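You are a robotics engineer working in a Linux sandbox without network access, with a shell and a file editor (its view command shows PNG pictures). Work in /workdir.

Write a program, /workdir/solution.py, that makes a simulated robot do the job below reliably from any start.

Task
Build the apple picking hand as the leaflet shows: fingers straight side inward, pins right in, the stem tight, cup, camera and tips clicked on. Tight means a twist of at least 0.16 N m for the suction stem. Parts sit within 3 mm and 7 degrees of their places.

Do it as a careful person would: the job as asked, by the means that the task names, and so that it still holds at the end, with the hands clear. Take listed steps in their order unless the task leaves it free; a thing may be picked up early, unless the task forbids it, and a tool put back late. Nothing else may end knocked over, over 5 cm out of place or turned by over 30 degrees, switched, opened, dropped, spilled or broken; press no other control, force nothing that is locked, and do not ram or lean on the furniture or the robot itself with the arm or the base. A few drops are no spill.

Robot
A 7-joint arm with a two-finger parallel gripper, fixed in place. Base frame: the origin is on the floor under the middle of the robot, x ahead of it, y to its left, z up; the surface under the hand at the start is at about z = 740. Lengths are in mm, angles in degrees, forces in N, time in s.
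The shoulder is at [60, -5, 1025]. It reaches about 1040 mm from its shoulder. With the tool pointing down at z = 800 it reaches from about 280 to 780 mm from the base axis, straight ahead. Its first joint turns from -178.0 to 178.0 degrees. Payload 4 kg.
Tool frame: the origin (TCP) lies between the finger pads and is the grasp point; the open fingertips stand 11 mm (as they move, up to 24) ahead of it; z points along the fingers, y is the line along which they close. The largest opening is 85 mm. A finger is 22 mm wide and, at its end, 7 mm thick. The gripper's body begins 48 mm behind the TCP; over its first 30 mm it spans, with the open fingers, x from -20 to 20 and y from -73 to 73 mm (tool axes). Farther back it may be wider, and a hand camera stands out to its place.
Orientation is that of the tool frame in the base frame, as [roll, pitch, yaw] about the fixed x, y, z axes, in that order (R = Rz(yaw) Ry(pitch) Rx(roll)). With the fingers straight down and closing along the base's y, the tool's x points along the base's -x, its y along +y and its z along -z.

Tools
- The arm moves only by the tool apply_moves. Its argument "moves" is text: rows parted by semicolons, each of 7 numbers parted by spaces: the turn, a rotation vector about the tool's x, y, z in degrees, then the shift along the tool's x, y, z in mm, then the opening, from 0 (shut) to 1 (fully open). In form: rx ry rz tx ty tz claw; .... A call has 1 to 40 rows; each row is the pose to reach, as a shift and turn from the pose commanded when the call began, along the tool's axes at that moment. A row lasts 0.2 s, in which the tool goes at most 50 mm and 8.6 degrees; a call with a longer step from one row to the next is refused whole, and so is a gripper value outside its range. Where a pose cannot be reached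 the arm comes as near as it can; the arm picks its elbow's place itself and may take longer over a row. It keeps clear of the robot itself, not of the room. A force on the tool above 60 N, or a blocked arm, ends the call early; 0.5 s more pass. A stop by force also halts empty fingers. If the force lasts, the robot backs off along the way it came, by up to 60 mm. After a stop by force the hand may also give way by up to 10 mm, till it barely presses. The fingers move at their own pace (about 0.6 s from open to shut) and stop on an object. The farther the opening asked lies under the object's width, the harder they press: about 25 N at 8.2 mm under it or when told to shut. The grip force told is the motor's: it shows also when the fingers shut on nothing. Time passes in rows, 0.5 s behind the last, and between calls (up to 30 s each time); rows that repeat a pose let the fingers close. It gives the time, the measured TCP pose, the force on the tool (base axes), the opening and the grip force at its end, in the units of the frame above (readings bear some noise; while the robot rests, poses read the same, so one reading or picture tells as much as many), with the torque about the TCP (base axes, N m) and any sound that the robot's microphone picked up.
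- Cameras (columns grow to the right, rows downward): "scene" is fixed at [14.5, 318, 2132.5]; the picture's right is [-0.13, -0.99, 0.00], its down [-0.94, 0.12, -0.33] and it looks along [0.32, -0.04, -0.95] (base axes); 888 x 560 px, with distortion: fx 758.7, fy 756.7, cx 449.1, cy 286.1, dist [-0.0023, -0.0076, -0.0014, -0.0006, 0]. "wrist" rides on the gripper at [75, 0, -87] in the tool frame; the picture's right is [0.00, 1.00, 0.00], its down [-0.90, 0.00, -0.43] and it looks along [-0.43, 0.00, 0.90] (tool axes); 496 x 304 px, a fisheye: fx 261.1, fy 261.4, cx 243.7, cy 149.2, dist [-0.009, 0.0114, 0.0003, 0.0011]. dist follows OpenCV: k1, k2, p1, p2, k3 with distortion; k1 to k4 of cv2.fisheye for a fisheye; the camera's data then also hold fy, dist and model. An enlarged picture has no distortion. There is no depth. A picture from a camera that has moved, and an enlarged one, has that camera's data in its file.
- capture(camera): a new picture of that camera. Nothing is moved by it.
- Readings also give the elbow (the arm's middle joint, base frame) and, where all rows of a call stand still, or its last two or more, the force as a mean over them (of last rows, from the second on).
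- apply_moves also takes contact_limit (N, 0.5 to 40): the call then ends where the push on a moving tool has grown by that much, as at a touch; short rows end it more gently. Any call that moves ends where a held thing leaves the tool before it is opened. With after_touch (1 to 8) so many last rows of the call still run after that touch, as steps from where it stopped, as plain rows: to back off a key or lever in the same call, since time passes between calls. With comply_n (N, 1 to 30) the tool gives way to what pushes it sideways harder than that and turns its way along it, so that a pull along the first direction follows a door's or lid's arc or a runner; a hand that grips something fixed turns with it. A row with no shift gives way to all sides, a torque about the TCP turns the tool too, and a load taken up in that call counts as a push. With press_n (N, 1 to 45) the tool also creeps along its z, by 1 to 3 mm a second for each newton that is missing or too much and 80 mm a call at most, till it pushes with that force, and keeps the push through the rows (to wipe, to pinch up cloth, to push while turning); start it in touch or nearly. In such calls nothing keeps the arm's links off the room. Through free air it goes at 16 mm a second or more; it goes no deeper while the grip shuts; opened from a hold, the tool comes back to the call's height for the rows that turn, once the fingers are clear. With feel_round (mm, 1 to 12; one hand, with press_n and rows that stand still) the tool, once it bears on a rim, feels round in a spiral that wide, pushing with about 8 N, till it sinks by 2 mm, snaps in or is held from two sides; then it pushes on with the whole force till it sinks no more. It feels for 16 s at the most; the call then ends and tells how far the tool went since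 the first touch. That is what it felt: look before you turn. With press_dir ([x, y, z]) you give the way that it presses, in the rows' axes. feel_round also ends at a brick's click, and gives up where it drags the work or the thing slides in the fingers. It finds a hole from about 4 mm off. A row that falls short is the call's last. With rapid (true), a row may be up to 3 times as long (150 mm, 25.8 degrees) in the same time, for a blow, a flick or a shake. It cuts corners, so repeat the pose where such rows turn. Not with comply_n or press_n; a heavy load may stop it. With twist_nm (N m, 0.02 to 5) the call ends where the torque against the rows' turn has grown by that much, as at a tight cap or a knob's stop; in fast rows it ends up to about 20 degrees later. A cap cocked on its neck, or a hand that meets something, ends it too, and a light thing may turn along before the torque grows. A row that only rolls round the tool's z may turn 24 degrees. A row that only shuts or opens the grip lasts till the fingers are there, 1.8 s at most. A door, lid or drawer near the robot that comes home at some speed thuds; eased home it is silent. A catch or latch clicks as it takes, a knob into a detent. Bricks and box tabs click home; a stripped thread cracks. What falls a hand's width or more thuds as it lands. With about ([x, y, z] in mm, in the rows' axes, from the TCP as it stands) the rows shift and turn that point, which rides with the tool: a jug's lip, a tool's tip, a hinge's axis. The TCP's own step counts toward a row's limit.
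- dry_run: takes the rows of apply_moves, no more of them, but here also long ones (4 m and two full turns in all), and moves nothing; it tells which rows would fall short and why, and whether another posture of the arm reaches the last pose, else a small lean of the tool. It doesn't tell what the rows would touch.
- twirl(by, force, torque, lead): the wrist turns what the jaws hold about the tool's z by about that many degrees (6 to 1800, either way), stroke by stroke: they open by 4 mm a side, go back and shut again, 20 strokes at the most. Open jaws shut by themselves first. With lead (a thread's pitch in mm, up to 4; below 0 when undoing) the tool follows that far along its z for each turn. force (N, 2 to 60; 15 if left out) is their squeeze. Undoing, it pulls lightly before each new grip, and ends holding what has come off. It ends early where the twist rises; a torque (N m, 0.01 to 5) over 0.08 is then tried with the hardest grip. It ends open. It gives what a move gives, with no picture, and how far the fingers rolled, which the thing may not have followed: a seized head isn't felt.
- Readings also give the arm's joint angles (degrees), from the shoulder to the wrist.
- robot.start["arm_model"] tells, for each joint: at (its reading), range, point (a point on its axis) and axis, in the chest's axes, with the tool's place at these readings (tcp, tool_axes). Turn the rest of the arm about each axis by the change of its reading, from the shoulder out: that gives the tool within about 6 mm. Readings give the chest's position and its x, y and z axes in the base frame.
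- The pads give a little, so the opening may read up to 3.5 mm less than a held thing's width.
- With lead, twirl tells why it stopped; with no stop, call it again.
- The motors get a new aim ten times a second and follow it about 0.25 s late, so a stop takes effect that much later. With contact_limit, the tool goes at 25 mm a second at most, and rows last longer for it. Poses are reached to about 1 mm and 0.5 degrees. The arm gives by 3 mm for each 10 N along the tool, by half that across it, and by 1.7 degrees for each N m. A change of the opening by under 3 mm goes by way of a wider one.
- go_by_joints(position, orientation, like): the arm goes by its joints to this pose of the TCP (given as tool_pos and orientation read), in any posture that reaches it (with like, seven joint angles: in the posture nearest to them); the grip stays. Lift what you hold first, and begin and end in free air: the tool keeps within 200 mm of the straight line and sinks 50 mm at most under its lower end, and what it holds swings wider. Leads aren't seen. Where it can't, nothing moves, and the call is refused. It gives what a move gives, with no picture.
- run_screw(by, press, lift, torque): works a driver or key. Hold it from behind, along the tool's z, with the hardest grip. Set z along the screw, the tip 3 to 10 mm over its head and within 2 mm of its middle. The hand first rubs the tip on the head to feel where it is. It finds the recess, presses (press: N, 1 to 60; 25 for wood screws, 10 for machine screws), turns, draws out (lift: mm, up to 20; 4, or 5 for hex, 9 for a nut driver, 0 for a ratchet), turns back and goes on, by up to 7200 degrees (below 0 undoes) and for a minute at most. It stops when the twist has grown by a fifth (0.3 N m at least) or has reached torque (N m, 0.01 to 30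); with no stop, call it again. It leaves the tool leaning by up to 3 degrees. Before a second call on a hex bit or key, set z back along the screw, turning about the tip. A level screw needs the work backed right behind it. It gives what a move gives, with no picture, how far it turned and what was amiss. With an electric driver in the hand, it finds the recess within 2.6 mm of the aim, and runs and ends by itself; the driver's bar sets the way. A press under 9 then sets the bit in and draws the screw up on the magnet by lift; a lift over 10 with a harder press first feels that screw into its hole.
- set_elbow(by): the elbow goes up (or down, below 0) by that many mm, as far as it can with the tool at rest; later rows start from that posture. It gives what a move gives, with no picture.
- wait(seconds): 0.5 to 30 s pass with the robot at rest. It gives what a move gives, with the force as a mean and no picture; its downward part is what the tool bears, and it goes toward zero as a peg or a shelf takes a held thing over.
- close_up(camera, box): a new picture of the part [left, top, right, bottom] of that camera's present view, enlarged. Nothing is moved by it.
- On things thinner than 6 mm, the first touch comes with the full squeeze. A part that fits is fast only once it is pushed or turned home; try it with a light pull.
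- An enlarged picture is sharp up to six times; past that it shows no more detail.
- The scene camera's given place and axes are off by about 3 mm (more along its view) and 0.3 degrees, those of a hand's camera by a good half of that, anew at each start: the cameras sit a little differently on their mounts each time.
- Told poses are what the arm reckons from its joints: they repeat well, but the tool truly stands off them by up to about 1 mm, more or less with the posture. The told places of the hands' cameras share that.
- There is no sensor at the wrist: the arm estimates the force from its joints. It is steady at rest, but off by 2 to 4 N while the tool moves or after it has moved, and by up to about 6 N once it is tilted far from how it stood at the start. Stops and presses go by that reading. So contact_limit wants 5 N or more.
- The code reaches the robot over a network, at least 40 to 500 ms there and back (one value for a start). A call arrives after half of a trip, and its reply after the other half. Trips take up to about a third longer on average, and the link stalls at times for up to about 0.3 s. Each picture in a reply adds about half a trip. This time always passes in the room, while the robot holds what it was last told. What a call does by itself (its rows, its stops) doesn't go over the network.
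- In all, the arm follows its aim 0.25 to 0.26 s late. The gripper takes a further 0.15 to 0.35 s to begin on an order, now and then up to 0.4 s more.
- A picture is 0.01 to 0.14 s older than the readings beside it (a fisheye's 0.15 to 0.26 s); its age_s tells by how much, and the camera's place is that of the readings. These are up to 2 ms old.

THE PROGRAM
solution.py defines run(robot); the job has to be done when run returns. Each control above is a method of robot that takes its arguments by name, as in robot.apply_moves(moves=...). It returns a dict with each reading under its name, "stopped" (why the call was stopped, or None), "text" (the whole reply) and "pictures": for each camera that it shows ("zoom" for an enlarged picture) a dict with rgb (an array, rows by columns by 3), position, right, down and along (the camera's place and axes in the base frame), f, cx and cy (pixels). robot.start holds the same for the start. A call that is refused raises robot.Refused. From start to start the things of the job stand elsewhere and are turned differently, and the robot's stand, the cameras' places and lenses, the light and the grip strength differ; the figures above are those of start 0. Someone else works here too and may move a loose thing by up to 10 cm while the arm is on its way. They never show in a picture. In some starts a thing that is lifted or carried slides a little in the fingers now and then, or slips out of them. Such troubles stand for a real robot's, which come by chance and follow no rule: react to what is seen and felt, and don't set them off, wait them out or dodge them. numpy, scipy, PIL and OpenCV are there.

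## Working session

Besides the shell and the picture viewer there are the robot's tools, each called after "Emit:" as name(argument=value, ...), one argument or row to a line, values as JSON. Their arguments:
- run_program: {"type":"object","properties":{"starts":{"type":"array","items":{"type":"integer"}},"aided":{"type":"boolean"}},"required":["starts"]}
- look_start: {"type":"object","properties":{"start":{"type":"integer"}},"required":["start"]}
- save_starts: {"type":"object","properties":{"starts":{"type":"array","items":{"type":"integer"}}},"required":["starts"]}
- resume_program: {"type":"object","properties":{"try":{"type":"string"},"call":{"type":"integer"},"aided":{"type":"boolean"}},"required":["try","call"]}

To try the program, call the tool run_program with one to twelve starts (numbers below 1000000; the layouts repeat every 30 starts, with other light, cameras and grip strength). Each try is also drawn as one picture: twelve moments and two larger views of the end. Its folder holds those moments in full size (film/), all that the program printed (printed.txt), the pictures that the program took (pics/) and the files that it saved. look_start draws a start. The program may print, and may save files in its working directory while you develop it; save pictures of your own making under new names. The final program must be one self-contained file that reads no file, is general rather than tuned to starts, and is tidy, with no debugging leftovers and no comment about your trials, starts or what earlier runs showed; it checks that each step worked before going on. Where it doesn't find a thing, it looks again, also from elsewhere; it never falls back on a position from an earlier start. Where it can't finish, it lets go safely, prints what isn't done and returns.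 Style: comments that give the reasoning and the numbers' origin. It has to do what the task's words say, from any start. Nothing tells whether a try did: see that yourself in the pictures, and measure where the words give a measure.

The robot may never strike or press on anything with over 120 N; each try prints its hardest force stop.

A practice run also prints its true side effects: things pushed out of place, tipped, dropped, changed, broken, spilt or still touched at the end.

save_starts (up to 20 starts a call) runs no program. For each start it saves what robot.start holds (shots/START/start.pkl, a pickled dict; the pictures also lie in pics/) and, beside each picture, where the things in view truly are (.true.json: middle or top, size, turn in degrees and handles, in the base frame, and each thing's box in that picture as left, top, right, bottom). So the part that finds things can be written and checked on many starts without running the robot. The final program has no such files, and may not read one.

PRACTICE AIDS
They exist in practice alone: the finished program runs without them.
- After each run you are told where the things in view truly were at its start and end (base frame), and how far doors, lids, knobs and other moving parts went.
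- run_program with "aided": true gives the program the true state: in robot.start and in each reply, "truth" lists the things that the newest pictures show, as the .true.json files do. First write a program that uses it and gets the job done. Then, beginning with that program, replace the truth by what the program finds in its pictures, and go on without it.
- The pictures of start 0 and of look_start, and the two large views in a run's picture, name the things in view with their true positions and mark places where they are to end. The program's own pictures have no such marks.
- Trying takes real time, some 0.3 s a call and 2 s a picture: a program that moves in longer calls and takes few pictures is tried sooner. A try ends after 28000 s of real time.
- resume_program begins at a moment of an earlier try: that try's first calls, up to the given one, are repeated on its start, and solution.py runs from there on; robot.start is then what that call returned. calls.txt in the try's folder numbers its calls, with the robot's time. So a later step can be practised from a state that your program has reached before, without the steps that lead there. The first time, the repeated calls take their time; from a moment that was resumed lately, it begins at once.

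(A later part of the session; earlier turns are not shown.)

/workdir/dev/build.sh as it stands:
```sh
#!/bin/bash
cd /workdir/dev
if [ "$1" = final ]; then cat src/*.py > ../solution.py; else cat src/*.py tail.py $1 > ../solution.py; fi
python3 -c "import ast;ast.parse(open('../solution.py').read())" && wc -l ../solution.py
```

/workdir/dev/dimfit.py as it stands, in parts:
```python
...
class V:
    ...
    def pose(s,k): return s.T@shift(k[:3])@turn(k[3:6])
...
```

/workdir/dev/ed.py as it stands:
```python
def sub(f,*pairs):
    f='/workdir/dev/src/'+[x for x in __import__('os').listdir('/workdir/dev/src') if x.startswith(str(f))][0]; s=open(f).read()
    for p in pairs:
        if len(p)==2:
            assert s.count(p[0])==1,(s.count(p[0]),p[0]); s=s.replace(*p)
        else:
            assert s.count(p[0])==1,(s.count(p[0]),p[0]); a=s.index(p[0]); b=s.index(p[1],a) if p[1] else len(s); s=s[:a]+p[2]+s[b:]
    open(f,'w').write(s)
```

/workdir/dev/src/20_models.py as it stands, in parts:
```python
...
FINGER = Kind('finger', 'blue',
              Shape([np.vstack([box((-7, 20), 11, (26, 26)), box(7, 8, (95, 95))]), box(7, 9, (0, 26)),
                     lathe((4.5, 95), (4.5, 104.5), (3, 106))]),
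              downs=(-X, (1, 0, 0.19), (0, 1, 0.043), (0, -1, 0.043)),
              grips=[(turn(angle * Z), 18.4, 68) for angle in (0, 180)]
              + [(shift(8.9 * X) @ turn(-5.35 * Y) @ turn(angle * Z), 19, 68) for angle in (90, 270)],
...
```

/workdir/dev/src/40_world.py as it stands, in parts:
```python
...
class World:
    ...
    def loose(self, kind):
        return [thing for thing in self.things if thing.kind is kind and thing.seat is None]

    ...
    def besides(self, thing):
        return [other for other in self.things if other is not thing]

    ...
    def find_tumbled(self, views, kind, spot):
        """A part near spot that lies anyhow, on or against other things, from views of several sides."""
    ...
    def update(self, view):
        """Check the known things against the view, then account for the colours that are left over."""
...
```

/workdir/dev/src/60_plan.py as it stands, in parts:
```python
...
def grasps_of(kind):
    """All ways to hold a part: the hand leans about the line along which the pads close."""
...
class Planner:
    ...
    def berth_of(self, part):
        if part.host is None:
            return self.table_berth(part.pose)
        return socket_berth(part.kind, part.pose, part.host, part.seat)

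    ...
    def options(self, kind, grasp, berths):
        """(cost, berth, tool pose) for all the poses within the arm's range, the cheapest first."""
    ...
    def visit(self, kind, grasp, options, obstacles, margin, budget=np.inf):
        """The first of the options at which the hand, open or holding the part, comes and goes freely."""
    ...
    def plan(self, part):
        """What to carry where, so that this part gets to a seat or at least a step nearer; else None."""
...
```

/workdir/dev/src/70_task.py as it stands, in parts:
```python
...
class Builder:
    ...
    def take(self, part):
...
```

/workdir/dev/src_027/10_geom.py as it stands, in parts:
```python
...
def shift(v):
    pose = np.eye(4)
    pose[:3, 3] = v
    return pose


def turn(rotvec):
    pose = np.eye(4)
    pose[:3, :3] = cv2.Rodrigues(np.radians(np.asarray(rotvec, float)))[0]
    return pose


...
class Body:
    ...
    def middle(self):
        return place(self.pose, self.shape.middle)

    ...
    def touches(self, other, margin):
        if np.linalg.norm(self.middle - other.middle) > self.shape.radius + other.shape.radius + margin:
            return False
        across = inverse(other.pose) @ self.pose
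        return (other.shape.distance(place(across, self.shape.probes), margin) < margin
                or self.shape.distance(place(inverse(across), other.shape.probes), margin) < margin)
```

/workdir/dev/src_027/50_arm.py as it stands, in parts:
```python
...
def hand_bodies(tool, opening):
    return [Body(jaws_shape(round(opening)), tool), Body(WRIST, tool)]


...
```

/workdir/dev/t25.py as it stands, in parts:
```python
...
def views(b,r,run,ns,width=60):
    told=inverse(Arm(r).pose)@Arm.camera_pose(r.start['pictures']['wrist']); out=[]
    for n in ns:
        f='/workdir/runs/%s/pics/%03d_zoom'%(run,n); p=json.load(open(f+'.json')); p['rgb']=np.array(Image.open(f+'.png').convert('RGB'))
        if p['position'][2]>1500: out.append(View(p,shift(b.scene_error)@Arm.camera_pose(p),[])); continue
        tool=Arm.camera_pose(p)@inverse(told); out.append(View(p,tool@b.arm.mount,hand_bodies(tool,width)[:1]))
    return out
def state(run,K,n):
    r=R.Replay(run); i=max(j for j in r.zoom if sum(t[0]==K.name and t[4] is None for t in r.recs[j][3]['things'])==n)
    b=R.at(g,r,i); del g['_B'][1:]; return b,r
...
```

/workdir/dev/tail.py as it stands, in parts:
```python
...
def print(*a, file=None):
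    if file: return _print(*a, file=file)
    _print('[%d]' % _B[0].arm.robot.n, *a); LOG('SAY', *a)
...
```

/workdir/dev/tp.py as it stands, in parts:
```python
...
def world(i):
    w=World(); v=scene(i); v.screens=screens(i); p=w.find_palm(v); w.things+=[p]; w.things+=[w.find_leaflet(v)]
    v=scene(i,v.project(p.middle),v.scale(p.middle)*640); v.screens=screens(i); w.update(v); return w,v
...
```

View /workdir/pics/m.png

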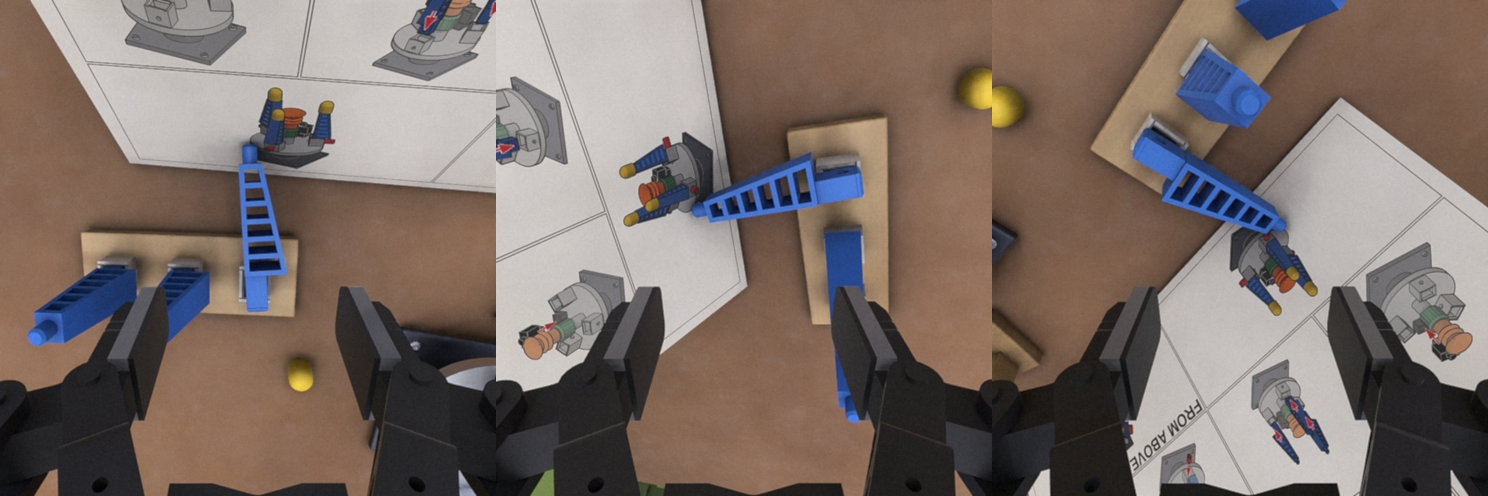

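```bash
cd /workdir/dev; grep -n "def strain" -A24 src/50_arm.py; grep -n "def within_reach" -A14 src/50_arm.py; sed -n 100,110p src/20_models.py; grep -n "def leaflet_shape" -A12 src/20_models.py; cat > t29.py <<'E'
from t25 import *
import builtins,pickle; print=builtins.print
b,r=state('029_start23',FINGER,3); w=b.world; w.things.remove(min(w.loose(FINGER),key=lambda p:p.middle[1]))
vs=views(b,r,'028_start23',(138,140,145))
for v in vs: w.update(v)
p=w.find_tumbled(vs,FINGER,np.array([765,-300,760.])); P=b.planner
print(p.pose.round(2))
if __name__=='__main__':
  for alone in (0,1):
    if alone:
        for q in w.loose(FINGER):
            if q is not p: w.things.remove(q)
    obs=w.besides(p); n=0; why=collections.Counter()
    for gr in grasps_of(FINGER):
        op=P.options(FINGER,gr,[P.berth_of(p)])
        if not op: why['reach']+=1; continue
        v=P.visit(FINGER,gr,op,obs,0.8)
        if v: why['ok %.0f'%gr.cost]+=1; continue
        tool=op[0][2]
        why[tuple(t.kind.name for t in obs if any(bd.touches(t,0.8) for bd in hand_bodies(tool,gr.width+8)))]+=1
    print(why)
E
python3 t29.py
```

```text
53:def strain(poses):
54-    """How awkward tool poses are for the arm with its elbow up; infinite near a joint's limit."""
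55-    z, wrist = poses[..., :3, 2], wrist_of(poses)
56-    span, out = np.linalg.norm(wrist, axis=-1), unit(wrist * (1, 1, 0))
57-    at_wrist = np.arccos(np.clip((FOREARM ** 2 + span ** 2 - UPPER_ARM ** 2) / (2 * FOREARM * span), -1, 1))
58-    dip = (np.arcsin(wrist[..., 2] / span) - at_wrist)[..., None]
59-    forearm, side = out * np.cos(dip) + Z * np.sin(dip), np.cross(Z, out)
60-    above = np.cross(forearm, side)
61-    fifth = np.degrees(np.arctan2(dot(z, side), np.maximum(np.abs(dot(z, above)), 0.3)))
62-    sixth = np.degrees(np.arccos(np.clip(dot(z, forearm), -1, 1)))
63-    seventh = np.maximum(np.abs(twist(poses, forearm, above) + fifth), np.abs(roll_of(poses)))
64-    tilt = np.degrees(np.arccos(np.clip(-z[..., 2], -1, 1)))
65-    radius = np.linalg.norm(wrist[..., :2], axis=-1)
66-    cost = np.zeros(span.shape)
67-    # Each measure: where it begins to cost, the excess that costs 1, and where it is ruled out.
68-    for measure, easy, dear, limit in ((seventh, 115, 30, 183), (sixth, 100, 8, 113), (tilt, 0, 30, 63),
69-                                       (span, 685, 20, 724), (-span, -310, 25, -265), (-radius, -250, 30, -200)):
70-        cost += np.where(measure > limit, np.inf, (np.maximum(measure - easy, 0) / dear) ** 2)
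71-    return cost
72-
73-
74-def within_reach(pose):
75-    """The pose, leant about its TCP as far as it takes to keep the elbow a little bent."""
76-    side = np.cross(Z, outward(pose[:3, 3]))
77-    for _ in range(60):
74:def within_reach(pose):
75-    """The pose, leant about its TCP as far as it takes to keep the elbow a little bent."""
76-    side = np.cross(Z, outward(pose[:3, 3]))
77-    for _ in range(60):
78-        if np.linalg.norm(wrist_of(pose)) <= 725:
79-            break
80-        pose = turn_about(pose[:3, 3], -side) @ pose
81-    return pose
82-
83-
84-def crossing(a, b, last_joint):
85-    """Poses from a (left out) to b that go round the shoulder and never turn the camera past the robot.
86-
87-    The tool passes through upright halfway, so that the wrist's joints don't wind up over time.
88-    """
              hauls=end_to_end(35, (0, 90)), seats=[shift((45, 0, 2)) @ turn(90 * Z)], depth=10)
# A finger's straight side faces its -x, so these seats have it inward. Its second grip is across
# the straight and the sloped side, which meet at 10.7 degrees.
FINGER = Kind('finger', 'blue',
              Shape([np.vstack([box((-7, 20), 11, (26, 26)), box(7, 8, (95, 95))]), box(7, 9, (0, 26)),
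                     lathe((4.5, 95), (4.5, 104.5), (3, 106))]),
              downs=(-X, (1, 0, 0.19), (0, 1, 0.043), (0, -1, 0.043)),
              grips=[(turn(angle * Z), 18.4, 68) for angle in (0, 180)]
              + [(shift(8.9 * X) @ turn(-5.35 * Y) @ turn(angle * Z), 19, 68) for angle in (90, 270)],
              hauls=[(shift(26 * Z) @ turn(180 * Y) @ turn(angle * Z), 14 if angle % 180 else 18, 3)
                     for angle in (0, 90, 180, 270)]
74:def leaflet_shape():
75-    """A board 420 mm wide that leans back on a prop; the origin is under its lower edge."""
76-    board = [(152 * t + depth, side, 264 * t + 1)
77-             for t in np.linspace(0, 1, 9) for side in (-210, -70, 70, 210) for depth in (0, 3)]
78-    prop = [(x, side, z) for x, z in ((10, 0), (192, 0), (156, 255)) for side in (-200, 200)]
79-    return Shape([board], plain=[prop], spacing=5)
80-
81-
82-FILTER = Kind('air filter', 'pale', Shape([lathe((5, 0), (6, 1), (6, 25), (5, 26))]),
83-              downs=(-Z, X), twins=ROUND, grips=[(np.eye(4), 12, 17)], hauls=end_to_end(26),
84-              seats=[shift(19 * Z)], depth=14)
85-STEM = Kind('suction stem', 'green',
86-            Shape([lathe((16, 0), (16, 19.5), (13.9, 24.4)), lathe((4.45, 24.4), (4.45, 35), (3.5, 36))],
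[[  -0.54    0.09    0.83  739.45]
 [  -0.83    0.07   -0.55 -275.11]
 [  -0.11   -0.99    0.04  771.64]
 [   0.      0.      0.      1.  ]]
Counter({'reach': 1000, ('finger rack',): 4})
Counter({'reach': 1000, ('finger rack',): 4})
```

```bash
cd /workdir/dev; python3 - <<'E'
from ed import sub
sub(20,("""# A finger's straight side faces its -x, so these seats have it inward. Its second grip is across
# the straight and the sloped side, which meet at 10.7 degrees.
""","""# A finger's straight side faces its -x, so these seats have it inward. Its second grip is across
# the straight and the sloped side, which meet at 10.7 degrees; WEDGE lies midway between them.
WEDGE = shift(8.9 * X) @ turn(-5.35 * Y)
"""),
("""              + [(shift(8.9 * X) @ turn(-5.35 * Y) @ turn(angle * Z), 19, 68) for angle in (90, 270)],
""","""              + [(WEDGE @ turn(angle * Z), 19, 68) for angle in (90, 270)],
"""),
("""                 for flip in (0, 180) for angle in (0, 180)],
""","""                 for flip in (0, 180) for angle in (0, 180)]
              + [(WEDGE @ shift(52 * Z) @ turn(180 * Y) @ turn(angle * Z), 25.5, -10) for angle in (90, 270)],
"""))
sub(70,("""            if part.host is None and (plan is None or self.fumbles > 1):
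""","""            for other in self.world.loose(kind) if plan is None else ():       # its like may be in the way
                if other is not part and other.settled and self.planner.plan(other):
                    return self.take(other)
            if part.host is None and (plan is None or self.fumbles > 1):
"""))
E
./build.sh; cat >> t29.py <<'E'
    t=time.time(); pl=P.plan(p); print(pl and (pl.grasp.cost,pl.grasp.width,pl.visit.cost,pl.visit.tool.round(2),pl.goal.pose.round(2),pl.goal.host),time.time()-t)
E
python3 t29.py
```

```text
2373 ../solution.py
[[  -0.54    0.09    0.83  739.45]
 [  -0.83    0.07   -0.55 -275.11]
 [  -0.11   -0.99    0.04  771.64]
 [   0.      0.      0.      1.  ]]
Counter({'reach': 1023, ('finger rack',): 4, ('finger',): 4, ('finger', 'finger tip'): 1})
None 8.58143162727356
Counter({'reach': 1023, ('finger rack',): 4, 'ok 6': 2, 'ok 4': 1, 'ok 5': 1, ('finger tip',): 1})
(4.0, 25.5, np.float64(1.4169739163323867), array([[   0.72,   -0.46,    0.52,  768.2 ],
       [  -0.44,   -0.88,   -0.18, -302.33],
       [   0.54,   -0.1 ,   -0.84,  788.95],
       [   0.  ,    0.  ,    0.  ,    1.  ]]), array([[  -0.44,    0.04,   -0.9 ,  380.02],
       [   0.9 ,    0.02,   -0.44, -439.53],
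       [  -0.  ,   -1.  ,   -0.04,  754.23],
       [   0.  ,    0.  ,    0.  ,    1.  ]]), None) 6.283684968948364
```

```bash
cd /workdir/dev; python3 - <<'E'
from ed import sub
sub(70,("""            for other in self.world.loose(kind) if plan is None else ():       # its like may be in the way
                if other is not part and other.settled and self.planner.plan(other):
                    return self.take(other)
""","""            if plan is None and looks == 0:     # those of its like may be what is in the way
                for other in self.world.loose(kind):
                    if other is not part and other.settled and self.planner.plan(other):
                        return self.take(other)
"""))
E
./build.sh; head -30 tf.py; echo ----; head -30 tg.py; echo ----; head -20 tt.py; echo ---; head -20 t19.py
```

```text
2374 ../solution.py
"""offline check of find_palm on saved starts and on the first zoom of recorded runs"""
import sys,glob,os,pickle,time,numpy as np,cv2,multiprocessing as mp
sys.path.insert(0,'/workdir/dev'); import replay as R
def one(d):
    cv2.setNumThreads(1)
    os.makedirs('/tmp/rq/%d'%os.getpid(),exist_ok=True); os.chdir('/tmp/rq/%d'%os.getpid())
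    g={}; exec(compile(open('/workdir/solution.py').read(),'s','exec'),g)
    class Rb: start=pickle.load(open(d+'/start.pkl','rb'))
    arm=g['Arm'](Rb); pic=Rb.start['pictures']['scene']; arm.call=lambda *a,**k:{'pictures':{'zoom':pic}}
    v=arm.scene_view((0,0,1,1)); w=g['World'](); t=time.time(); p=w.find_palm(v); n=int(d.split('/')[-1])
    im=v.rgb.copy()
    if p: q=np.round(v.edges(p,[],2000).pixels).astype(int); im[q[:,1],q[:,0]]=(0,255,0)
    cv2.imwrite('/tmp/rq/%d.png'%n,im[...,::-1])
    return n,p and (p.pose[:2,3].round().astype(int).tolist(),round(g['heading'](p.pose[:3,0])),round(float(p.score),2)),v.eye.round().astype(int).tolist(),round(time.time()-t)
if __name__=='__main__':
    os.system('rm -rf /tmp/rq; mkdir /tmp/rq')
    ds=['/workdir/shots/'+a for a in sys.argv[1:]] or glob.glob('/workdir/shots/*')
    res=mp.Pool(2,maxtasksperchild=8).map(one,ds,chunksize=1)
    for l in sorted({r[0]%30 for r in res}):
        a=sorted(r for r in res if r[0]%30==l); print(l,a[0][2],' | '.join('%d %s'%(r[0],r[1]) for r in a).replace(',','').replace('(','').replace(')',''))
    print('max s',max(r[3] for r in res))
----
"""offline check of the scene survey on saved starts"""
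import sys,glob,os,pickle,time,json,numpy as np,cv2,multiprocessing as mp
def one(d):
    cv2.setNumThreads(1); g={}; exec(''.join(open(f).read() for f in sorted(glob.glob('/workdir/dev/src/*.py'))),g); n=int(d.split('/')[-1])
    class Rb:
        start=pickle.load(open(d+'/start.pkl','rb')); Refused=KeyError
        def close_up(camera,box):
            c=dict(Rb.start['pictures']['scene']); K=np.array([[c['f'],0,c['cx']],[0,c['fy'],c['cy']],[0,0,1]]); K2=K.copy(); K2[1,1]=c['f']
            K2[:2,2]-=box[:2]; K2[:2]*=888/(box[2]-box[0])
            c['rgb']=cv2.undistort(c['rgb'],K,np.array(c['dist']),None,K2); c['f'],c['cx'],c['cy']=K2[0,0],K2[0,2],K2[1,2]; return {'pictures':{'zoom':c}}
    b=g['Builder'](Rb); w=b.world; p=next(b.glimpses_of_palm())
    if not p: return n,'no palm'
    w.things=[p]; w.things.append(w.find_leaflet(b.scene_view(p.middle,900))); v=b.overlook()
    N=dict(zip(('picker finger','locking pin','air filter','finger tip','suction stem','suction cup','camera module','camera holder','pin holder','finger holder','leaflet'),[g[k] for k in 'FINGER PIN FILTER TIP STEM CUP CAMERA HOLDER PIN_RACK FINGER_RACK LEAFLET'.split()]))
    s=''; used=[]
    for x in json.load(open(d+'/pics/000_scene.true.json'))['things']:
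        if x['name'] not in N: continue
        c=[(np.linalg.norm(t.middle-x['centre']),k) for k,t in enumerate(w.things) if t.kind is N[x['name']]]
        if c and min(c)[0]<(30 if x['name']=='leaflet' else 20): used.append(w.things[min(c)[1]])
        else: s+=' MISS '+x['name']+('(arm)' if v.read(v.cover(v.screens,5),v.project(np.array(x['centre']))) else '')
    s+=''.join(' EXTRA %s %.2f'%(t.kind.name,t.score) for t in w.things if t not in used and t.kind in g['PARTS'])
    s+=''.join(' NO '+g[k].name for k in ('HOLDER','PIN_RACK','FINGER_RACK') if not w.one(g[k]))
    L=w.one(g['LEAFLET']); im=v.rgb.copy()
    for t in w.things: q=np.round(v.edges(t,w.besides(t),2000).pixels).astype(int); im[q[:,1],q[:,0]]=(0,255,0)
    cv2.imwrite('/tmp/rq/%d.png'%n,im[...,::-1])
    return n,'L%s %d %.2f'%((L.middle-p.middle)[:2].round().astype(int),g['heading'](L.pose[:3,0]),L.score)+s
if __name__=='__main__':
    os.system('rm -rf /tmp/rq; mkdir /tmp/rq')
    res=mp.Pool(2,maxtasksperchild=6).map(one,['/workdir/shots/'+a for a in sys.argv[1:]] or glob.glob('/workdir/shots/*'),chunksize=1)
    for l in sorted({r[0]%30 for r in res}): print(' | '.join('%d %s'%r for r in sorted(res) if r[0]%30==l))
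----
import sys,time,numpy as np
from replay import *
def case(g,run,n):
    r=Replay(run); idx=[i for i in r.zoom if i<=n][-3:]; views=[]
    for i in idx:
        b=at(g,r,i); views.append(b.arm.hand_view(g['WIDE'])); del g['_B'][1:]
    b=at(g,r,min(i for i in r.zoom if i>n)); b.world.things=[t for t in b.world.things if not t.tumbled or t.seat is not None]
    return b,views
CASES=[('017_start60',340,'FINGER',(515,423,812)),('017_start62',285,'FINGER',(584,411,768)),('017_start62',450,'FINGER',(550,525,763)),
('017_start63',854,'FINGER',(510,439,758)),('017_start67',715,'FINGER',(665,220,762)),('017_start64',122,'CAMERA',(773,-35,756)),
('017_start62',624,'PIN',(622,145,759)),('017_start61',272,'FINGER',(630,245,810)),('017_start61',292,'FINGER',(630,245,810)),
('017_start63',176,'FILTER',(560,234,798)),('017_start65',45,'FILTER',(547,93,804)),('017_start66',180,'STEM',(528,64,759)),('017_start66',381,'CAMERA',(597,167,822)),('017_start61',115,'CUP',(659,112,763))]
if __name__=='__main__':
    g=load(); import os,shutil
    for k in map(int,sys.argv[1:]) if sys.argv[1:] else range(len(CASES)):
        run,n,kind,true=CASES[k]; b,views=case(g,run,n); t=time.time()
        p=b.world.find_tumbled(views,g[kind],np.array([true[0]+15,true[1]-10,760.]))
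        print(k,run,kind,p and ('%.2f'%p.score,(p.middle-true).round(),p.pose[:3,2]),'%.0fs'%(time.time()-t),flush=True)
        for j in range(3): shutil.copy('v%03d_tum%d.jpg'%(g['_B'][0].arm.robot.n,j),'/workdir/pics/t%d_%d.jpg'%(k,j))
---
"""replays world.update on recorded looks, and compares with the recorded outcome"""
import sys,glob,re,os,time,numpy as np,multiprocessing as mp
os.environ['OMP_NUM_THREADS']='1'
import replay as R
def one(run):
    os.makedirs('/tmp/rq/%d'%os.getpid(),exist_ok=True); os.chdir('/tmp/rq/%d'%os.getpid())
    g={}; exec(compile(open('/workdir/solution.py').read(),'s','exec'),g); r=R.Replay(run); out=[]; T=0
    for f in sorted(glob.glob(r.d+'/v*_look.jpg')):
        i=int(re.search(r'v(\d+)_look',f)[1])
        if i>LIM: break
        nxt=[j for j in r.zoom if j>i]
        if not nxt: break
        b=R.at(g,r,i); del g['_B'][1:]
        if b.world.anchor is None and r.recs[i][1]['camera']=='wrist': continue
        if r.recs[i][1]['camera']=='wrist': v=b.arm.hand_view(g['WIDE'])
        else: v=b.arm.scene_view((0,0,1,1)); v.pose=g['shift'](b.scene_error)@v.pose
        t=time.time(); b.world.update(v); T+=time.time()-t
        old=r.recs[min(nxt)][3]['things']
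        for th in b.world.things:
            if th.view is v or th.kind.content:
```

Emit:
run_program(
  starts=[22,23,28,50,51,52,53,54,55,56,57,58],
)

```text
start 22: the program ran to its end; ended at 835 s after 364 calls; force stops 0; side effects: none; picture: runs/030_start22/film.png
truly, at the start (base frame, mm): picker finger middle [537.0, 457.0, 805.0], turned -67.0 degrees; locking pin middle [613.0, 2.0, 774.0], turned -77.0 degrees; picker finger middle [556.0, 411.0, 805.0], turned -67.0 degrees; locking pin middle [624.0, -47.0, 774.0], turned -77.0 degrees; picker finger middle [575.0, 365.0, 805.0], turned -67.0 degrees; locking pin middle [635.0, -96.0, 774.0], turned -77.0 degrees; air filter middle [471.0, 40.0, 753.0], turned -58.0 degrees; finger tip middle [642.0, 212.0, 752.0], turned 156.0 degrees; finger tip middle [478.0, 212.0, 752.0], turned -119.0 degrees; finger tip middle [374.0, 367.0, 752.0], turned -84.0 degrees; suction stem middle [476.0, 120.0, 758.0], turned 103.0 degrees; suction cup middle [464.0, -21.0, 759.0], turned -13.0 degrees; camera module middle [518.0, -125.0, 757.0], turned -170.0 degrees; pin holder middle [619.0, -48.0, 762.0], turned -77.0 degrees
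truly, at the end (base frame, mm): picker finger middle [576.0, 206.0, 845.0], turned 60.0 degrees; locking pin middle [497.0, 160.0, 802.0], turned -90.0 degrees; picker finger middle [497.0, 160.0, 845.0], turned 180.0 degrees; locking pin middle [577.0, 114.0, 802.0], turned 29.0 degrees; picker finger middle [576.0, 114.0, 845.0], turned -60.0 degrees; locking pin middle [576.0, 206.0, 802.0], turned 152.0 degrees; finger tip middle [573.0, 120.0, 899.0], turned 156.0 degrees; finger tip middle [504.0, 160.0, 899.0], turned -134.0 degrees; finger tip middle [573.0, 200.0, 899.0], turned -115.0 degrees; suction stem middle [550.0, 160.0, 835.0], turned 160.0 degrees; suction cup middle [550.0, 160.0, 861.0], turned -13.0 degrees; camera module middle [595.0, 160.0, 811.0], turned -90.0 degrees; leaflet middle [794.0, 219.0, 873.0], turned -87.0 degrees; pin holder middle [618.0, -49.0, 762.0], turned -78.0 degrees; camera holder middle [550.0, -170.0, 752.0], turned -90.0 degrees; finger holder middle [554.0, 417.0, 754.0], turned -67.0 degrees
[44] Trying again, since the arm stopped in row 10: the held thing left the tool.
[45] Trying again, since the suction stem slipped out of the fingers.
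[253] Trying again, since the jaws did not close on the pin.
[274] Trying again, since the pin slipped out of the fingers.
[362] The hand is built.
[364] calls 364 sim 835.1 real 794

start 23: the program ran to its end; ended at 1001 s after 384 calls; force stops 0; side effects: none; picture: runs/030_start23/film.png
truly, at the start (base frame, mm): picker finger middle [805.0, -206.0, 805.0], turned -127.0 degrees; locking pin middle [608.0, -449.0, 774.0], turned -156.0 degrees; picker finger middle [775.0, -246.0, 805.0], turned -127.0 degrees; locking pin middle [562.0, -469.0, 774.0], turned -156.0 degrees; picker finger middle [745.0, -286.0, 805.0], turned -127.0 degrees; locking pin middle [517.0, -489.0, 774.0], turned -156.0 degrees; air filter middle [621.0, -192.0, 753.0], turned -140.0 degrees; finger tip middle [512.0, -196.0, 752.0], turned -120.0 degrees; finger tip middle [664.0, -262.0, 752.0], turned -129.0 degrees; finger tip middle [583.0, -109.0, 752.0], turned -73.0 degrees; suction stem middle [476.0, -347.0, 758.0], turned 97.0 degrees; suction cup middle [459.0, -589.0, 759.0], turned 134.0 degrees; camera module middle [284.0, -532.0, 757.0], turned -22.0 degrees
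truly, at the end (base frame, mm): picker finger middle [536.0, -310.0, 845.0], turned 135.0 degrees; locking pin middle [624.0, -332.0, 802.0], turned 103.0 degrees; picker finger middle [623.0, -333.0, 845.0], turned 15.0 degrees; locking pin middle [559.0, -398.0, 802.0], turned -16.0 degrees; picker finger middle [559.0, -397.0, 845.0], turned -105.0 degrees; locking pin middle [535.0, -309.0, 802.0], turned -135.0 degrees; finger tip middle [540.0, -314.0, 899.0], turned -120.0 degrees; finger tip middle [617.0, -335.0, 899.0], turned -130.0 degrees; finger tip middle [561.0, -390.0, 900.0], turned 32.0 degrees; suction stem middle [573.0, -347.0, 835.0], turned 99.0 degrees; suction cup middle [573.0, -347.0, 861.0], turned 134.0 degrees; camera module middle [604.0, -379.0, 811.0], turned 45.0 degrees; leaflet middle [805.0, -478.0, 873.0], turned -131.0 degrees; pin holder middle [559.0, -469.0, 762.0], turned -157.0 degrees; finger holder middle [779.0, -241.0, 754.0], turned -127.0 degrees
[382] The hand is built.
[384] calls 384 sim 1001.1 real 985

start 28: the program ran to its end; ended at 944 s after 374 calls; force stops 0; side effects: none; picture: runs/030_start28/film.png
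truly, at the start (base frame, mm): picker finger middle [656.0, 571.0, 805.0], turned -94.0 degrees; locking pin middle [739.0, 187.0, 774.0], turned -97.0 degrees; picker finger middle [653.0, 521.0, 805.0], turned -94.0 degrees; locking pin middle [733.0, 138.0, 774.0], turned -97.0 degrees; picker finger middle [650.0, 471.0, 805.0], turned -94.0 degrees; locking pin middle [727.0, 88.0, 774.0], turned -97.0 degrees; air filter middle [631.0, 404.0, 753.0], turned 84.0 degrees; finger tip middle [587.0, 181.0, 752.0], turned 130.0 degrees; finger tip middle [532.0, 272.0, 752.0], turned -53.0 degrees; finger tip middle [487.0, 462.0, 752.0], turned 169.0 degrees; suction stem middle [629.0, 64.0, 758.0], turned 13.0 degrees; suction cup middle [436.0, 72.0, 759.0], turned 107.0 degrees; camera module middle [700.0, -76.0, 757.0], turned 4.0 degrees; camera holder middle [650.0, -70.0, 752.0], turned -90.0 degrees
truly, at the end (base frame, mm): picker finger middle [597.0, 260.0, 845.0], turned -180.0 degrees; locking pin middle [676.0, 307.0, 802.0], turned 154.0 degrees; picker finger middle [676.0, 215.0, 845.0], turned -60.0 degrees; locking pin middle [676.0, 214.0, 802.0], turned 28.0 degrees; picker finger middle [676.0, 306.0, 845.0], turned 61.0 degrees; locking pin middle [597.0, 260.0, 802.0], turned -89.0 degrees; finger tip middle [673.0, 300.0, 899.0], turned 131.0 degrees; finger tip middle [604.0, 260.0, 899.0], turned -53.0 degrees; finger tip middle [673.0, 221.0, 899.0], turned 169.0 degrees; suction stem middle [650.0, 260.0, 835.0], turned 29.0 degrees; suction cup middle [650.0, 260.0, 861.0], turned 107.0 degrees; camera module middle [695.0, 261.0, 811.0], turned 90.0 degrees; pin holder middle [729.0, 133.0, 762.0], turned -97.0 degrees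; leaflet middle [913.0, 213.0, 873.0], turned -83.0 degrees; camera holder middle [650.0, -70.0, 752.0], turned -90.0 degrees; finger holder middle [654.0, 527.0, 754.0], turned -94.0 degrees
[372] The hand is built.
[374] calls 374 sim 944.3 real 875

start 50: the program ran to its end; ended at 731 s after 298 calls; force stops 0; side effects: none; picture: runs/030_start50/film.png
truly, at the start (base frame, mm): picker finger middle [626.0, 341.0, 805.0], turned -90.0 degrees; locking pin middle [634.0, -44.0, 774.0], turned -75.0 degrees; picker finger middle [626.0, 291.0, 805.0], turned -90.0 degrees; locking pin middle [646.0, -93.0, 774.0], turned -75.0 degrees; picker finger middle [626.0, 241.0, 805.0], turned -90.0 degrees; locking pin middle [659.0, -141.0, 774.0], turned -75.0 degrees; air filter middle [677.0, 128.0, 753.0], turned -78.0 degrees; finger tip middle [483.0, 135.0, 752.0], turned -7.0 degrees; finger tip middle [513.0, 216.0, 752.0], turned 52.0 degrees; finger tip middle [448.0, 278.0, 752.0], turned -63.0 degrees; suction stem middle [441.0, 76.0, 758.0], turned 172.0 degrees; suction cup middle [539.0, -137.0, 759.0], turned 47.0 degrees; camera module middle [738.0, 12.0, 757.0], turned -162.0 degrees; camera holder middle [600.0, -220.0, 752.0], turned -90.0 degrees; pin holder middle [642.0, -94.0, 762.0], turned -75.0 degrees
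truly, at the end (base frame, mm): picker finger middle [626.0, 156.0, 845.0], turned 60.0 degrees; locking pin middle [547.0, 110.0, 802.0], turned -89.0 degrees; picker finger middle [547.0, 110.0, 845.0], turned -180.0 degrees; locking pin middle [626.0, 64.0, 802.0], turned 29.0 degrees; picker finger middle [626.0, 65.0, 845.0], turned -60.0 degrees; locking pin middle [626.0, 157.0, 802.0], turned 151.0 degrees; finger tip middle [623.0, 70.0, 899.0], turned -7.0 degrees; finger tip middle [623.0, 150.0, 899.0], turned 51.0 degrees; finger tip middle [554.0, 110.0, 899.0], turned -63.0 degrees; suction stem middle [600.0, 110.0, 835.0], turned -180.0 degrees; suction cup middle [600.0, 110.0, 861.0], turned 77.0 degrees; camera module middle [645.0, 111.0, 811.0], turned -90.0 degrees; finger holder middle [626.0, 298.0, 754.0], turned -90.0 degrees; leaflet middle [891.0, 154.0, 873.0], turned -88.0 degrees; pin holder middle [642.0, -93.0, 762.0], turned -75.0 degrees
[296] The hand is built.
[298] calls 298 sim 730.5 real 685

start 51: the program ran to its end; ended at 801 s after 365 calls; force stops 0; side effects: none; picture: runs/030_start51/film.png
truly, at the start (base frame, mm): picker finger middle [638.0, 482.0, 805.0], turned -94.0 degrees; locking pin middle [585.0, 131.0, 774.0], turned -60.0 degrees; picker finger middle [634.0, 432.0, 805.0], turned -94.0 degrees; locking pin middle [610.0, 88.0, 774.0], turned -60.0 degrees; picker finger middle [631.0, 382.0, 805.0], turned -94.0 degrees; locking pin middle [635.0, 44.0, 774.0], turned -60.0 degrees; air filter middle [373.0, -92.0, 753.0], turned -26.0 degrees; finger tip middle [534.0, 435.0, 752.0], turned 46.0 degrees; finger tip middle [462.0, 471.0, 752.0], turned -141.0 degrees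; finger tip middle [407.0, 454.0, 752.0], turned -122.0 degrees; suction stem middle [425.0, 99.0, 758.0], turned -37.0 degrees; suction cup middle [451.0, -22.0, 759.0], turned 90.0 degrees; camera module middle [572.0, -85.0, 757.0], turned -94.0 degrees; camera holder middle [533.0, -88.0, 752.0], turned -106.0 degrees
truly, at the end (base frame, mm): picker finger middle [576.0, 305.0, 845.0], turned 60.0 degrees; locking pin middle [497.0, 260.0, 802.0], turned -90.0 degrees; picker finger middle [498.0, 260.0, 845.0], turned 180.0 degrees; locking pin middle [577.0, 214.0, 802.0], turned 31.0 degrees; picker finger middle [576.0, 215.0, 845.0], turned -60.0 degrees; locking pin middle [576.0, 307.0, 802.0], turned 146.0 degrees; finger tip middle [573.0, 220.0, 899.0], turned 46.0 degrees; finger tip middle [504.0, 260.0, 899.0], turned -142.0 degrees; finger tip middle [573.0, 300.0, 899.0], turned -92.0 degrees; suction stem middle [550.0, 260.0, 835.0], turned -31.0 degrees; suction cup middle [550.0, 260.0, 861.0], turned 90.0 degrees; camera module middle [595.0, 261.0, 811.0], turned -90.0 degrees; leaflet middle [812.0, 319.0, 873.0], turned -81.0 degrees; finger holder middle [635.0, 439.0, 754.0], turned -94.0 degrees; pin holder middle [605.0, 85.0, 762.0], turned -60.0 degrees
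[223] Trying again, since the jaws did not close on the pin.
[303] Trying again, since the finger tip is no longer where it was.
[363] The hand is built.
[365] calls 365 sim 800.8 real 839

start 52: the program ran to its end; ended at 859 s after 394 calls; force stops 0; side effects: none; picture: runs/030_start52/film.png
truly, at the start (base frame, mm): picker finger middle [537.0, 457.0, 805.0], turned -67.0 degrees; locking pin middle [613.0, 2.0, 774.0], turned -77.0 degrees; picker finger middle [556.0, 411.0, 805.0], turned -67.0 degrees; locking pin middle [624.0, -47.0, 774.0], turned -77.0 degrees; picker finger middle [575.0, 365.0, 805.0], turned -67.0 degrees; locking pin middle [635.0, -96.0, 774.0], turned -77.0 degrees; air filter middle [471.0, 40.0, 753.0], turned -58.0 degrees; finger tip middle [642.0, 212.0, 752.0], turned 156.0 degrees; finger tip middle [478.0, 213.0, 752.0], turned -119.0 degrees; finger tip middle [373.0, 367.0, 752.0], turned -84.0 degrees; suction stem middle [476.0, 120.0, 758.0], turned 103.0 degrees; suction cup middle [464.0, -20.0, 759.0], turned -13.0 degrees; camera module middle [518.0, -125.0, 757.0], turned -170.0 degrees; finger holder middle [553.0, 417.0, 754.0], turned -67.0 degrees; leaflet middle [794.0, 219.0, 873.0], turned -87.0 degrees; pin holder middle [619.0, -48.0, 762.0], turned -77.0 degrees
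truly, at the end (base frame, mm): picker finger middle [577.0, 206.0, 845.0], turned 60.0 degrees; locking pin middle [497.0, 161.0, 802.0], turned -89.0 degrees; picker finger middle [498.0, 160.0, 845.0], turned 180.0 degrees; locking pin middle [576.0, 114.0, 802.0], turned 33.0 degrees; picker finger middle [576.0, 115.0, 845.0], turned -60.0 degrees; locking pin middle [577.0, 206.0, 802.0], turned 150.0 degrees; finger tip middle [573.0, 120.0, 899.0], turned 156.0 degrees; finger tip middle [573.0, 200.0, 899.0], turned -135.0 degrees; finger tip middle [504.0, 160.0, 899.0], turned -115.0 degrees; suction stem middle [550.0, 160.0, 835.0], turned 102.0 degrees; suction cup middle [550.0, 160.0, 861.0], turned 2.0 degrees; camera module middle [595.0, 161.0, 811.0], turned -90.0 degrees; leaflet middle [795.0, 219.0, 873.0], turned -87.0 degrees; pin holder middle [619.0, -48.0, 762.0], turned -77.0 degrees; camera holder middle [550.0, -170.0, 752.0], turned -90.0 degrees; finger holder middle [553.0, 417.0, 754.0], turned -67.0 degrees
[185] Trying again, since the arm stopped in row 3: the held thing left the tool.
[186] Trying again, since the finger slipped out of the fingers.
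[199] Trying again, since the arm stopped in row 20: the held thing left the tool.
[200] Trying again, since the finger slipped out of the fingers.
[392] The hand is built.
[394] calls 394 sim 859.2 real 860

start 53: the program ran to its end; ended at 962 s after 358 calls; force stops 0; side effects: none; picture: runs/030_start53/film.png
truly, at the start (base frame, mm): picker finger middle [805.0, -206.0, 805.0], turned -127.0 degrees; locking pin middle [608.0, -449.0, 774.0], turned -156.0 degrees; picker finger middle [775.0, -246.0, 805.0], turned -127.0 degrees; locking pin middle [562.0, -469.0, 774.0], turned -156.0 degrees; picker finger middle [745.0, -286.0, 805.0], turned -127.0 degrees; locking pin middle [517.0, -489.0, 774.0], turned -156.0 degrees; air filter middle [621.0, -192.0, 753.0], turned -140.0 degrees; finger tip middle [512.0, -196.0, 752.0], turned -120.0 degrees; finger tip middle [664.0, -262.0, 752.0], turned -129.0 degrees; finger tip middle [583.0, -109.0, 752.0], turned -73.0 degrees; suction stem middle [476.0, -347.0, 758.0], turned 97.0 degrees; suction cup middle [459.0, -589.0, 759.0], turned 134.0 degrees; camera module middle [284.0, -532.0, 757.0], turned -22.0 degrees
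truly, at the end (base frame, mm): picker finger middle [535.0, -310.0, 845.0], turned 135.0 degrees; locking pin middle [624.0, -332.0, 802.0], turned 105.0 degrees; picker finger middle [623.0, -333.0, 845.0], turned 15.0 degrees; locking pin middle [559.0, -398.0, 802.0], turned -16.0 degrees; picker finger middle [559.0, -397.0, 845.0], turned -105.0 degrees; locking pin middle [535.0, -309.0, 802.0], turned -135.0 degrees; finger tip middle [561.0, -391.0, 899.0], turned -120.0 degrees; finger tip middle [617.0, -335.0, 899.0], turned -131.0 degrees; finger tip middle [540.0, -314.0, 899.0], turned -73.0 degrees; suction stem middle [573.0, -347.0, 835.0], turned 98.0 degrees; suction cup middle [573.0, -347.0, 861.0], turned 134.0 degrees; camera module middle [605.0, -378.0, 811.0], turned 45.0 degrees; pin holder middle [559.0, -468.0, 762.0], turned -156.0 degrees; leaflet middle [805.0, -478.0, 873.0], turned -131.0 degrees; finger holder middle [779.0, -241.0, 754.0], turned -127.0 degrees
[356] The hand is built.
[358] calls 358 sim 961.9 real 935

start 54: the program ran to its end; ended at 709 s after 296 calls; force stops 0; side effects: none; picture: runs/030_start54/film.png
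truly, at the start (base frame, mm): picker finger middle [602.0, 413.0, 805.0], turned -75.0 degrees; locking pin middle [648.0, 94.0, 774.0], turned -102.0 degrees; picker finger middle [615.0, 365.0, 805.0], turned -75.0 degrees; locking pin middle [638.0, 45.0, 774.0], turned -102.0 degrees; picker finger middle [628.0, 317.0, 805.0], turned -75.0 degrees; locking pin middle [628.0, -4.0, 774.0], turned -102.0 degrees; air filter middle [420.0, 226.0, 753.0], turned 171.0 degrees; finger tip middle [525.0, 347.0, 752.0], turned -137.0 degrees; finger tip middle [500.0, 429.0, 752.0], turned -19.0 degrees; finger tip middle [560.0, 535.0, 752.0], turned 9.0 degrees; suction stem middle [393.0, 140.0, 758.0], turned 35.0 degrees; suction cup middle [465.0, 80.0, 759.0], turned 8.0 degrees; camera module middle [736.0, -53.0, 757.0], turned -179.0 degrees; finger holder middle [613.0, 371.0, 754.0], turned -75.0 degrees
truly, at the end (base frame, mm): picker finger middle [626.0, 256.0, 845.0], turned 60.0 degrees; locking pin middle [626.0, 257.0, 802.0], turned 150.0 degrees; picker finger middle [547.0, 210.0, 845.0], turned -180.0 degrees; locking pin middle [626.0, 164.0, 802.0], turned 30.0 degrees; picker finger middle [626.0, 165.0, 845.0], turned -60.0 degrees; locking pin middle [547.0, 210.0, 802.0], turned -90.0 degrees; finger tip middle [623.0, 250.0, 899.0], turned -136.0 degrees; finger tip middle [554.0, 210.0, 899.0], turned -19.0 degrees; finger tip middle [623.0, 171.0, 899.0], turned 9.0 degrees; suction stem middle [600.0, 210.0, 835.0], turned 39.0 degrees; suction cup middle [600.0, 210.0, 861.0], turned 7.0 degrees; camera module middle [645.0, 211.0, 811.0], turned -90.0 degrees; pin holder middle [633.0, 47.0, 762.0], turned -102.0 degrees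; leaflet middle [831.0, 284.0, 873.0], turned -79.0 degrees; finger holder middle [613.0, 371.0, 754.0], turned -75.0 degrees; camera holder middle [600.0, -120.0, 752.0], turned -90.0 degrees
[294] The hand is built.
[296] calls 296 sim 709.1 real 661

start 55: the program ran to its end; ended at 783 s after 320 calls; force stops 0; side effects: none; picture: runs/030_start55/film.png
truly, at the start (base frame, mm): picker finger middle [641.0, 399.0, 805.0], turned -84.0 degrees; locking pin middle [616.0, 16.0, 774.0], turned -86.0 degrees; picker finger middle [647.0, 350.0, 805.0], turned -84.0 degrees; locking pin middle [620.0, -34.0, 774.0], turned -86.0 degrees; picker finger middle [652.0, 300.0, 805.0], turned -84.0 degrees; locking pin middle [624.0, -84.0, 774.0], turned -86.0 degrees; air filter middle [451.0, 162.0, 753.0], turned 90.0 degrees; finger tip middle [673.0, 208.0, 752.0], turned 62.0 degrees; finger tip middle [504.0, 304.0, 752.0], turned 169.0 degrees; finger tip middle [536.0, 363.0, 752.0], turned 13.0 degrees; suction stem middle [460.0, 119.0, 758.0], turned -173.0 degrees; suction cup middle [474.0, -27.0, 759.0], turned 13.0 degrees; camera module middle [532.0, -235.0, 757.0], turned -5.0 degrees; pin holder middle [615.0, -34.0, 762.0], turned -86.0 degrees; camera holder middle [600.0, -220.0, 752.0], turned -90.0 degrees
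truly, at the end (base frame, mm): picker finger middle [626.0, 156.0, 845.0], turned 60.0 degrees; locking pin middle [547.0, 110.0, 802.0], turned -90.0 degrees; picker finger middle [547.0, 110.0, 845.0], turned -180.0 degrees; locking pin middle [626.0, 64.0, 802.0], turned 30.0 degrees; picker finger middle [626.0, 65.0, 845.0], turned -60.0 degrees; locking pin middle [627.0, 156.0, 802.0], turned 150.0 degrees; finger tip middle [623.0, 70.0, 899.0], turned 62.0 degrees; finger tip middle [554.0, 110.0, 899.0], turned 168.0 degrees; finger tip middle [623.0, 150.0, 899.0], turned 13.0 degrees; suction stem middle [600.0, 110.0, 835.0], turned -168.0 degrees; suction cup middle [600.0, 110.0, 861.0], turned 13.0 degrees; camera module middle [645.0, 111.0, 811.0], turned 90.0 degrees; pin holder middle [613.0, -34.0, 762.0], turned -84.0 degrees; leaflet middle [840.0, 166.0, 873.0], turned -84.0 degrees; finger holder middle [646.0, 356.0, 754.0], turned -84.0 degrees; camera holder middle [600.0, -220.0, 752.0], turned -90.0 degrees
[41] Trying again, since the suction stem slipped out of the fingers.
[318] The hand is built.
[320] calls 320 sim 782.5 real 733

start 56: the program ran to its end; ended at 711 s after 317 calls; force stops 0; side effects: none; picture: runs/030_start56/film.png
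truly, at the start (base frame, mm): picker finger middle [644.0, 398.0, 805.0], turned -99.0 degrees; locking pin middle [599.0, 79.0, 774.0], turned -61.0 degrees; picker finger middle [635.0, 349.0, 805.0], turned -99.0 degrees; locking pin middle [623.0, 35.0, 774.0], turned -61.0 degrees; picker finger middle [627.0, 299.0, 805.0], turned -99.0 degrees; locking pin middle [648.0, -9.0, 774.0], turned -61.0 degrees; air filter middle [725.0, 299.0, 753.0], turned -156.0 degrees; finger tip middle [544.0, 303.0, 752.0], turned -96.0 degrees; finger tip middle [544.0, 369.0, 752.0], turned 67.0 degrees; finger tip middle [532.0, 542.0, 752.0], turned -103.0 degrees; suction stem middle [499.0, 193.0, 758.0], turned -28.0 degrees; suction cup middle [475.0, -47.0, 759.0], turned -16.0 degrees; camera module middle [657.0, -132.0, 757.0], turned 169.0 degrees
truly, at the end (base frame, mm): picker finger middle [626.0, 256.0, 845.0], turned 60.0 degrees; locking pin middle [547.0, 210.0, 802.0], turned -90.0 degrees; picker finger middle [547.0, 210.0, 845.0], turned -180.0 degrees; picker finger middle [626.0, 165.0, 845.0], turned -60.0 degrees; locking pin middle [626.0, 256.0, 802.0], turned 150.0 degrees; finger tip middle [623.0, 171.0, 899.0], turned -96.0 degrees; finger tip middle [623.0, 250.0, 899.0], turned 67.0 degrees; finger tip middle [554.0, 210.0, 899.0], turned -104.0 degrees; suction stem middle [600.0, 210.0, 835.0], turned -20.0 degrees; suction cup middle [600.0, 210.0, 861.0], turned 14.0 degrees; camera module middle [645.0, 211.0, 811.0], turned -90.0 degrees; finger holder middle [636.0, 355.0, 754.0], turned -99.0 degrees; pin holder middle [619.0, 33.0, 762.0], turned -61.0 degrees; leaflet middle [848.0, 240.0, 873.0], turned -89.0 degrees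; camera holder middle [600.0, -120.0, 752.0], turned -90.0 degrees
[315] The hand is built.
[317] calls 317 sim 711.3 real 662

start 57: the program ran to its end; ended at 654 s after 308 calls; force stops 0; side effects: none; picture: runs/030_start57/film.png
truly, at the start (base frame, mm): picker finger middle [622.0, 432.0, 805.0], turned -92.0 degrees; locking pin middle [602.0, 67.0, 774.0], turned -87.0 degrees; picker finger middle [620.0, 382.0, 805.0], turned -92.0 degrees; locking pin middle [605.0, 17.0, 774.0], turned -87.0 degrees; picker finger middle [619.0, 332.0, 805.0], turned -92.0 degrees; locking pin middle [608.0, -33.0, 774.0], turned -87.0 degrees; air filter middle [709.0, -172.0, 753.0], turned 139.0 degrees; finger tip middle [606.0, 261.0, 752.0], turned 79.0 degrees; finger tip middle [356.0, 340.0, 752.0], turned 61.0 degrees; finger tip middle [382.0, 454.0, 752.0], turned 95.0 degrees; suction stem middle [348.0, 112.0, 758.0], turned -56.0 degrees; suction cup middle [404.0, -75.0, 759.0], turned -93.0 degrees; camera module middle [414.0, 133.0, 757.0], turned 125.0 degrees; camera holder middle [550.0, -170.0, 752.0], turned -90.0 degrees; pin holder middle [600.0, 17.0, 762.0], turned -87.0 degrees
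truly, at the end (base frame, mm): picker finger middle [576.0, 206.0, 845.0], turned 60.0 degrees; locking pin middle [577.0, 114.0, 802.0], turned 28.0 degrees; picker finger middle [498.0, 160.0, 845.0], turned 180.0 degrees; picker finger middle [576.0, 114.0, 845.0], turned -60.0 degrees; locking pin middle [576.0, 206.0, 802.0], turned 151.0 degrees; finger tip middle [504.0, 160.0, 899.0], turned 78.0 degrees; finger tip middle [573.0, 200.0, 899.0], turned 60.0 degrees; finger tip middle [573.0, 120.0, 899.0], turned 96.0 degrees; suction stem middle [550.0, 160.0, 835.0], turned -46.0 degrees; suction cup middle [550.0, 160.0, 861.0], turned -95.0 degrees; camera module middle [595.0, 160.0, 811.0], turned 90.0 degrees; pin holder middle [600.0, 17.0, 762.0], turned -87.0 degrees; leaflet middle [784.0, 87.0, 873.0], turned -86.0 degrees; finger holder middle [621.0, 388.0, 754.0], turned -92.0 degrees; camera holder middle [550.0, -170.0, 752.0], turned -90.0 degrees
[69] Trying again, since the jaws did not close on the suction cup.
[306] The hand is built.
[308] calls 308 sim 653.5 real 640

start 58: the program ran to its end; ended at 795 s after 363 calls; force stops 0; side effects: none; picture: runs/030_start58/film.png
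truly, at the start (base frame, mm): picker finger middle [656.0, 571.0, 805.0], turned -94.0 degrees; locking pin middle [739.0, 187.0, 774.0], turned -97.0 degrees; picker finger middle [653.0, 521.0, 805.0], turned -94.0 degrees; locking pin middle [733.0, 138.0, 774.0], turned -97.0 degrees; picker finger middle [650.0, 471.0, 805.0], turned -94.0 degrees; locking pin middle [727.0, 88.0, 774.0], turned -97.0 degrees; air filter middle [631.0, 404.0, 753.0], turned 84.0 degrees; finger tip middle [587.0, 181.0, 752.0], turned 130.0 degrees; finger tip middle [532.0, 272.0, 752.0], turned -53.0 degrees; finger tip middle [487.0, 462.0, 752.0], turned 169.0 degrees; suction stem middle [629.0, 64.0, 758.0], turned 13.0 degrees; suction cup middle [436.0, 72.0, 759.0], turned 107.0 degrees; camera module middle [700.0, -76.0, 757.0], turned 4.0 degrees
truly, at the end (base frame, mm): picker finger middle [597.0, 261.0, 845.0], turned 180.0 degrees; locking pin middle [676.0, 307.0, 802.0], turned 151.0 degrees; picker finger middle [676.0, 215.0, 845.0], turned -60.0 degrees; locking pin middle [677.0, 214.0, 802.0], turned 29.0 degrees; picker finger middle [676.0, 306.0, 845.0], turned 60.0 degrees; locking pin middle [597.0, 260.0, 802.0], turned -90.0 degrees; finger tip middle [673.0, 300.0, 899.0], turned 131.0 degrees; finger tip middle [604.0, 261.0, 899.0], turned -53.0 degrees; finger tip middle [672.0, 221.0, 899.0], turned 170.0 degrees; suction stem middle [650.0, 260.0, 835.0], turned 48.0 degrees; suction cup middle [650.0, 260.0, 861.0], turned 107.0 degrees; camera module middle [695.0, 261.0, 811.0], turned 90.0 degrees; pin holder middle [729.0, 134.0, 762.0], turned -97.0 degrees; leaflet middle [913.0, 213.0, 873.0], turned -83.0 degrees; camera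 holder middle [650.0, -70.0, 752.0], turned -90.0 degrees; finger holder middle [654.0, 528.0, 754.0], turned -94.0 degrees
[33] Trying again, since the suction stem is no longer where it was.
[361] The hand is built.
[363] calls 363 sim 794.8 real 851
```

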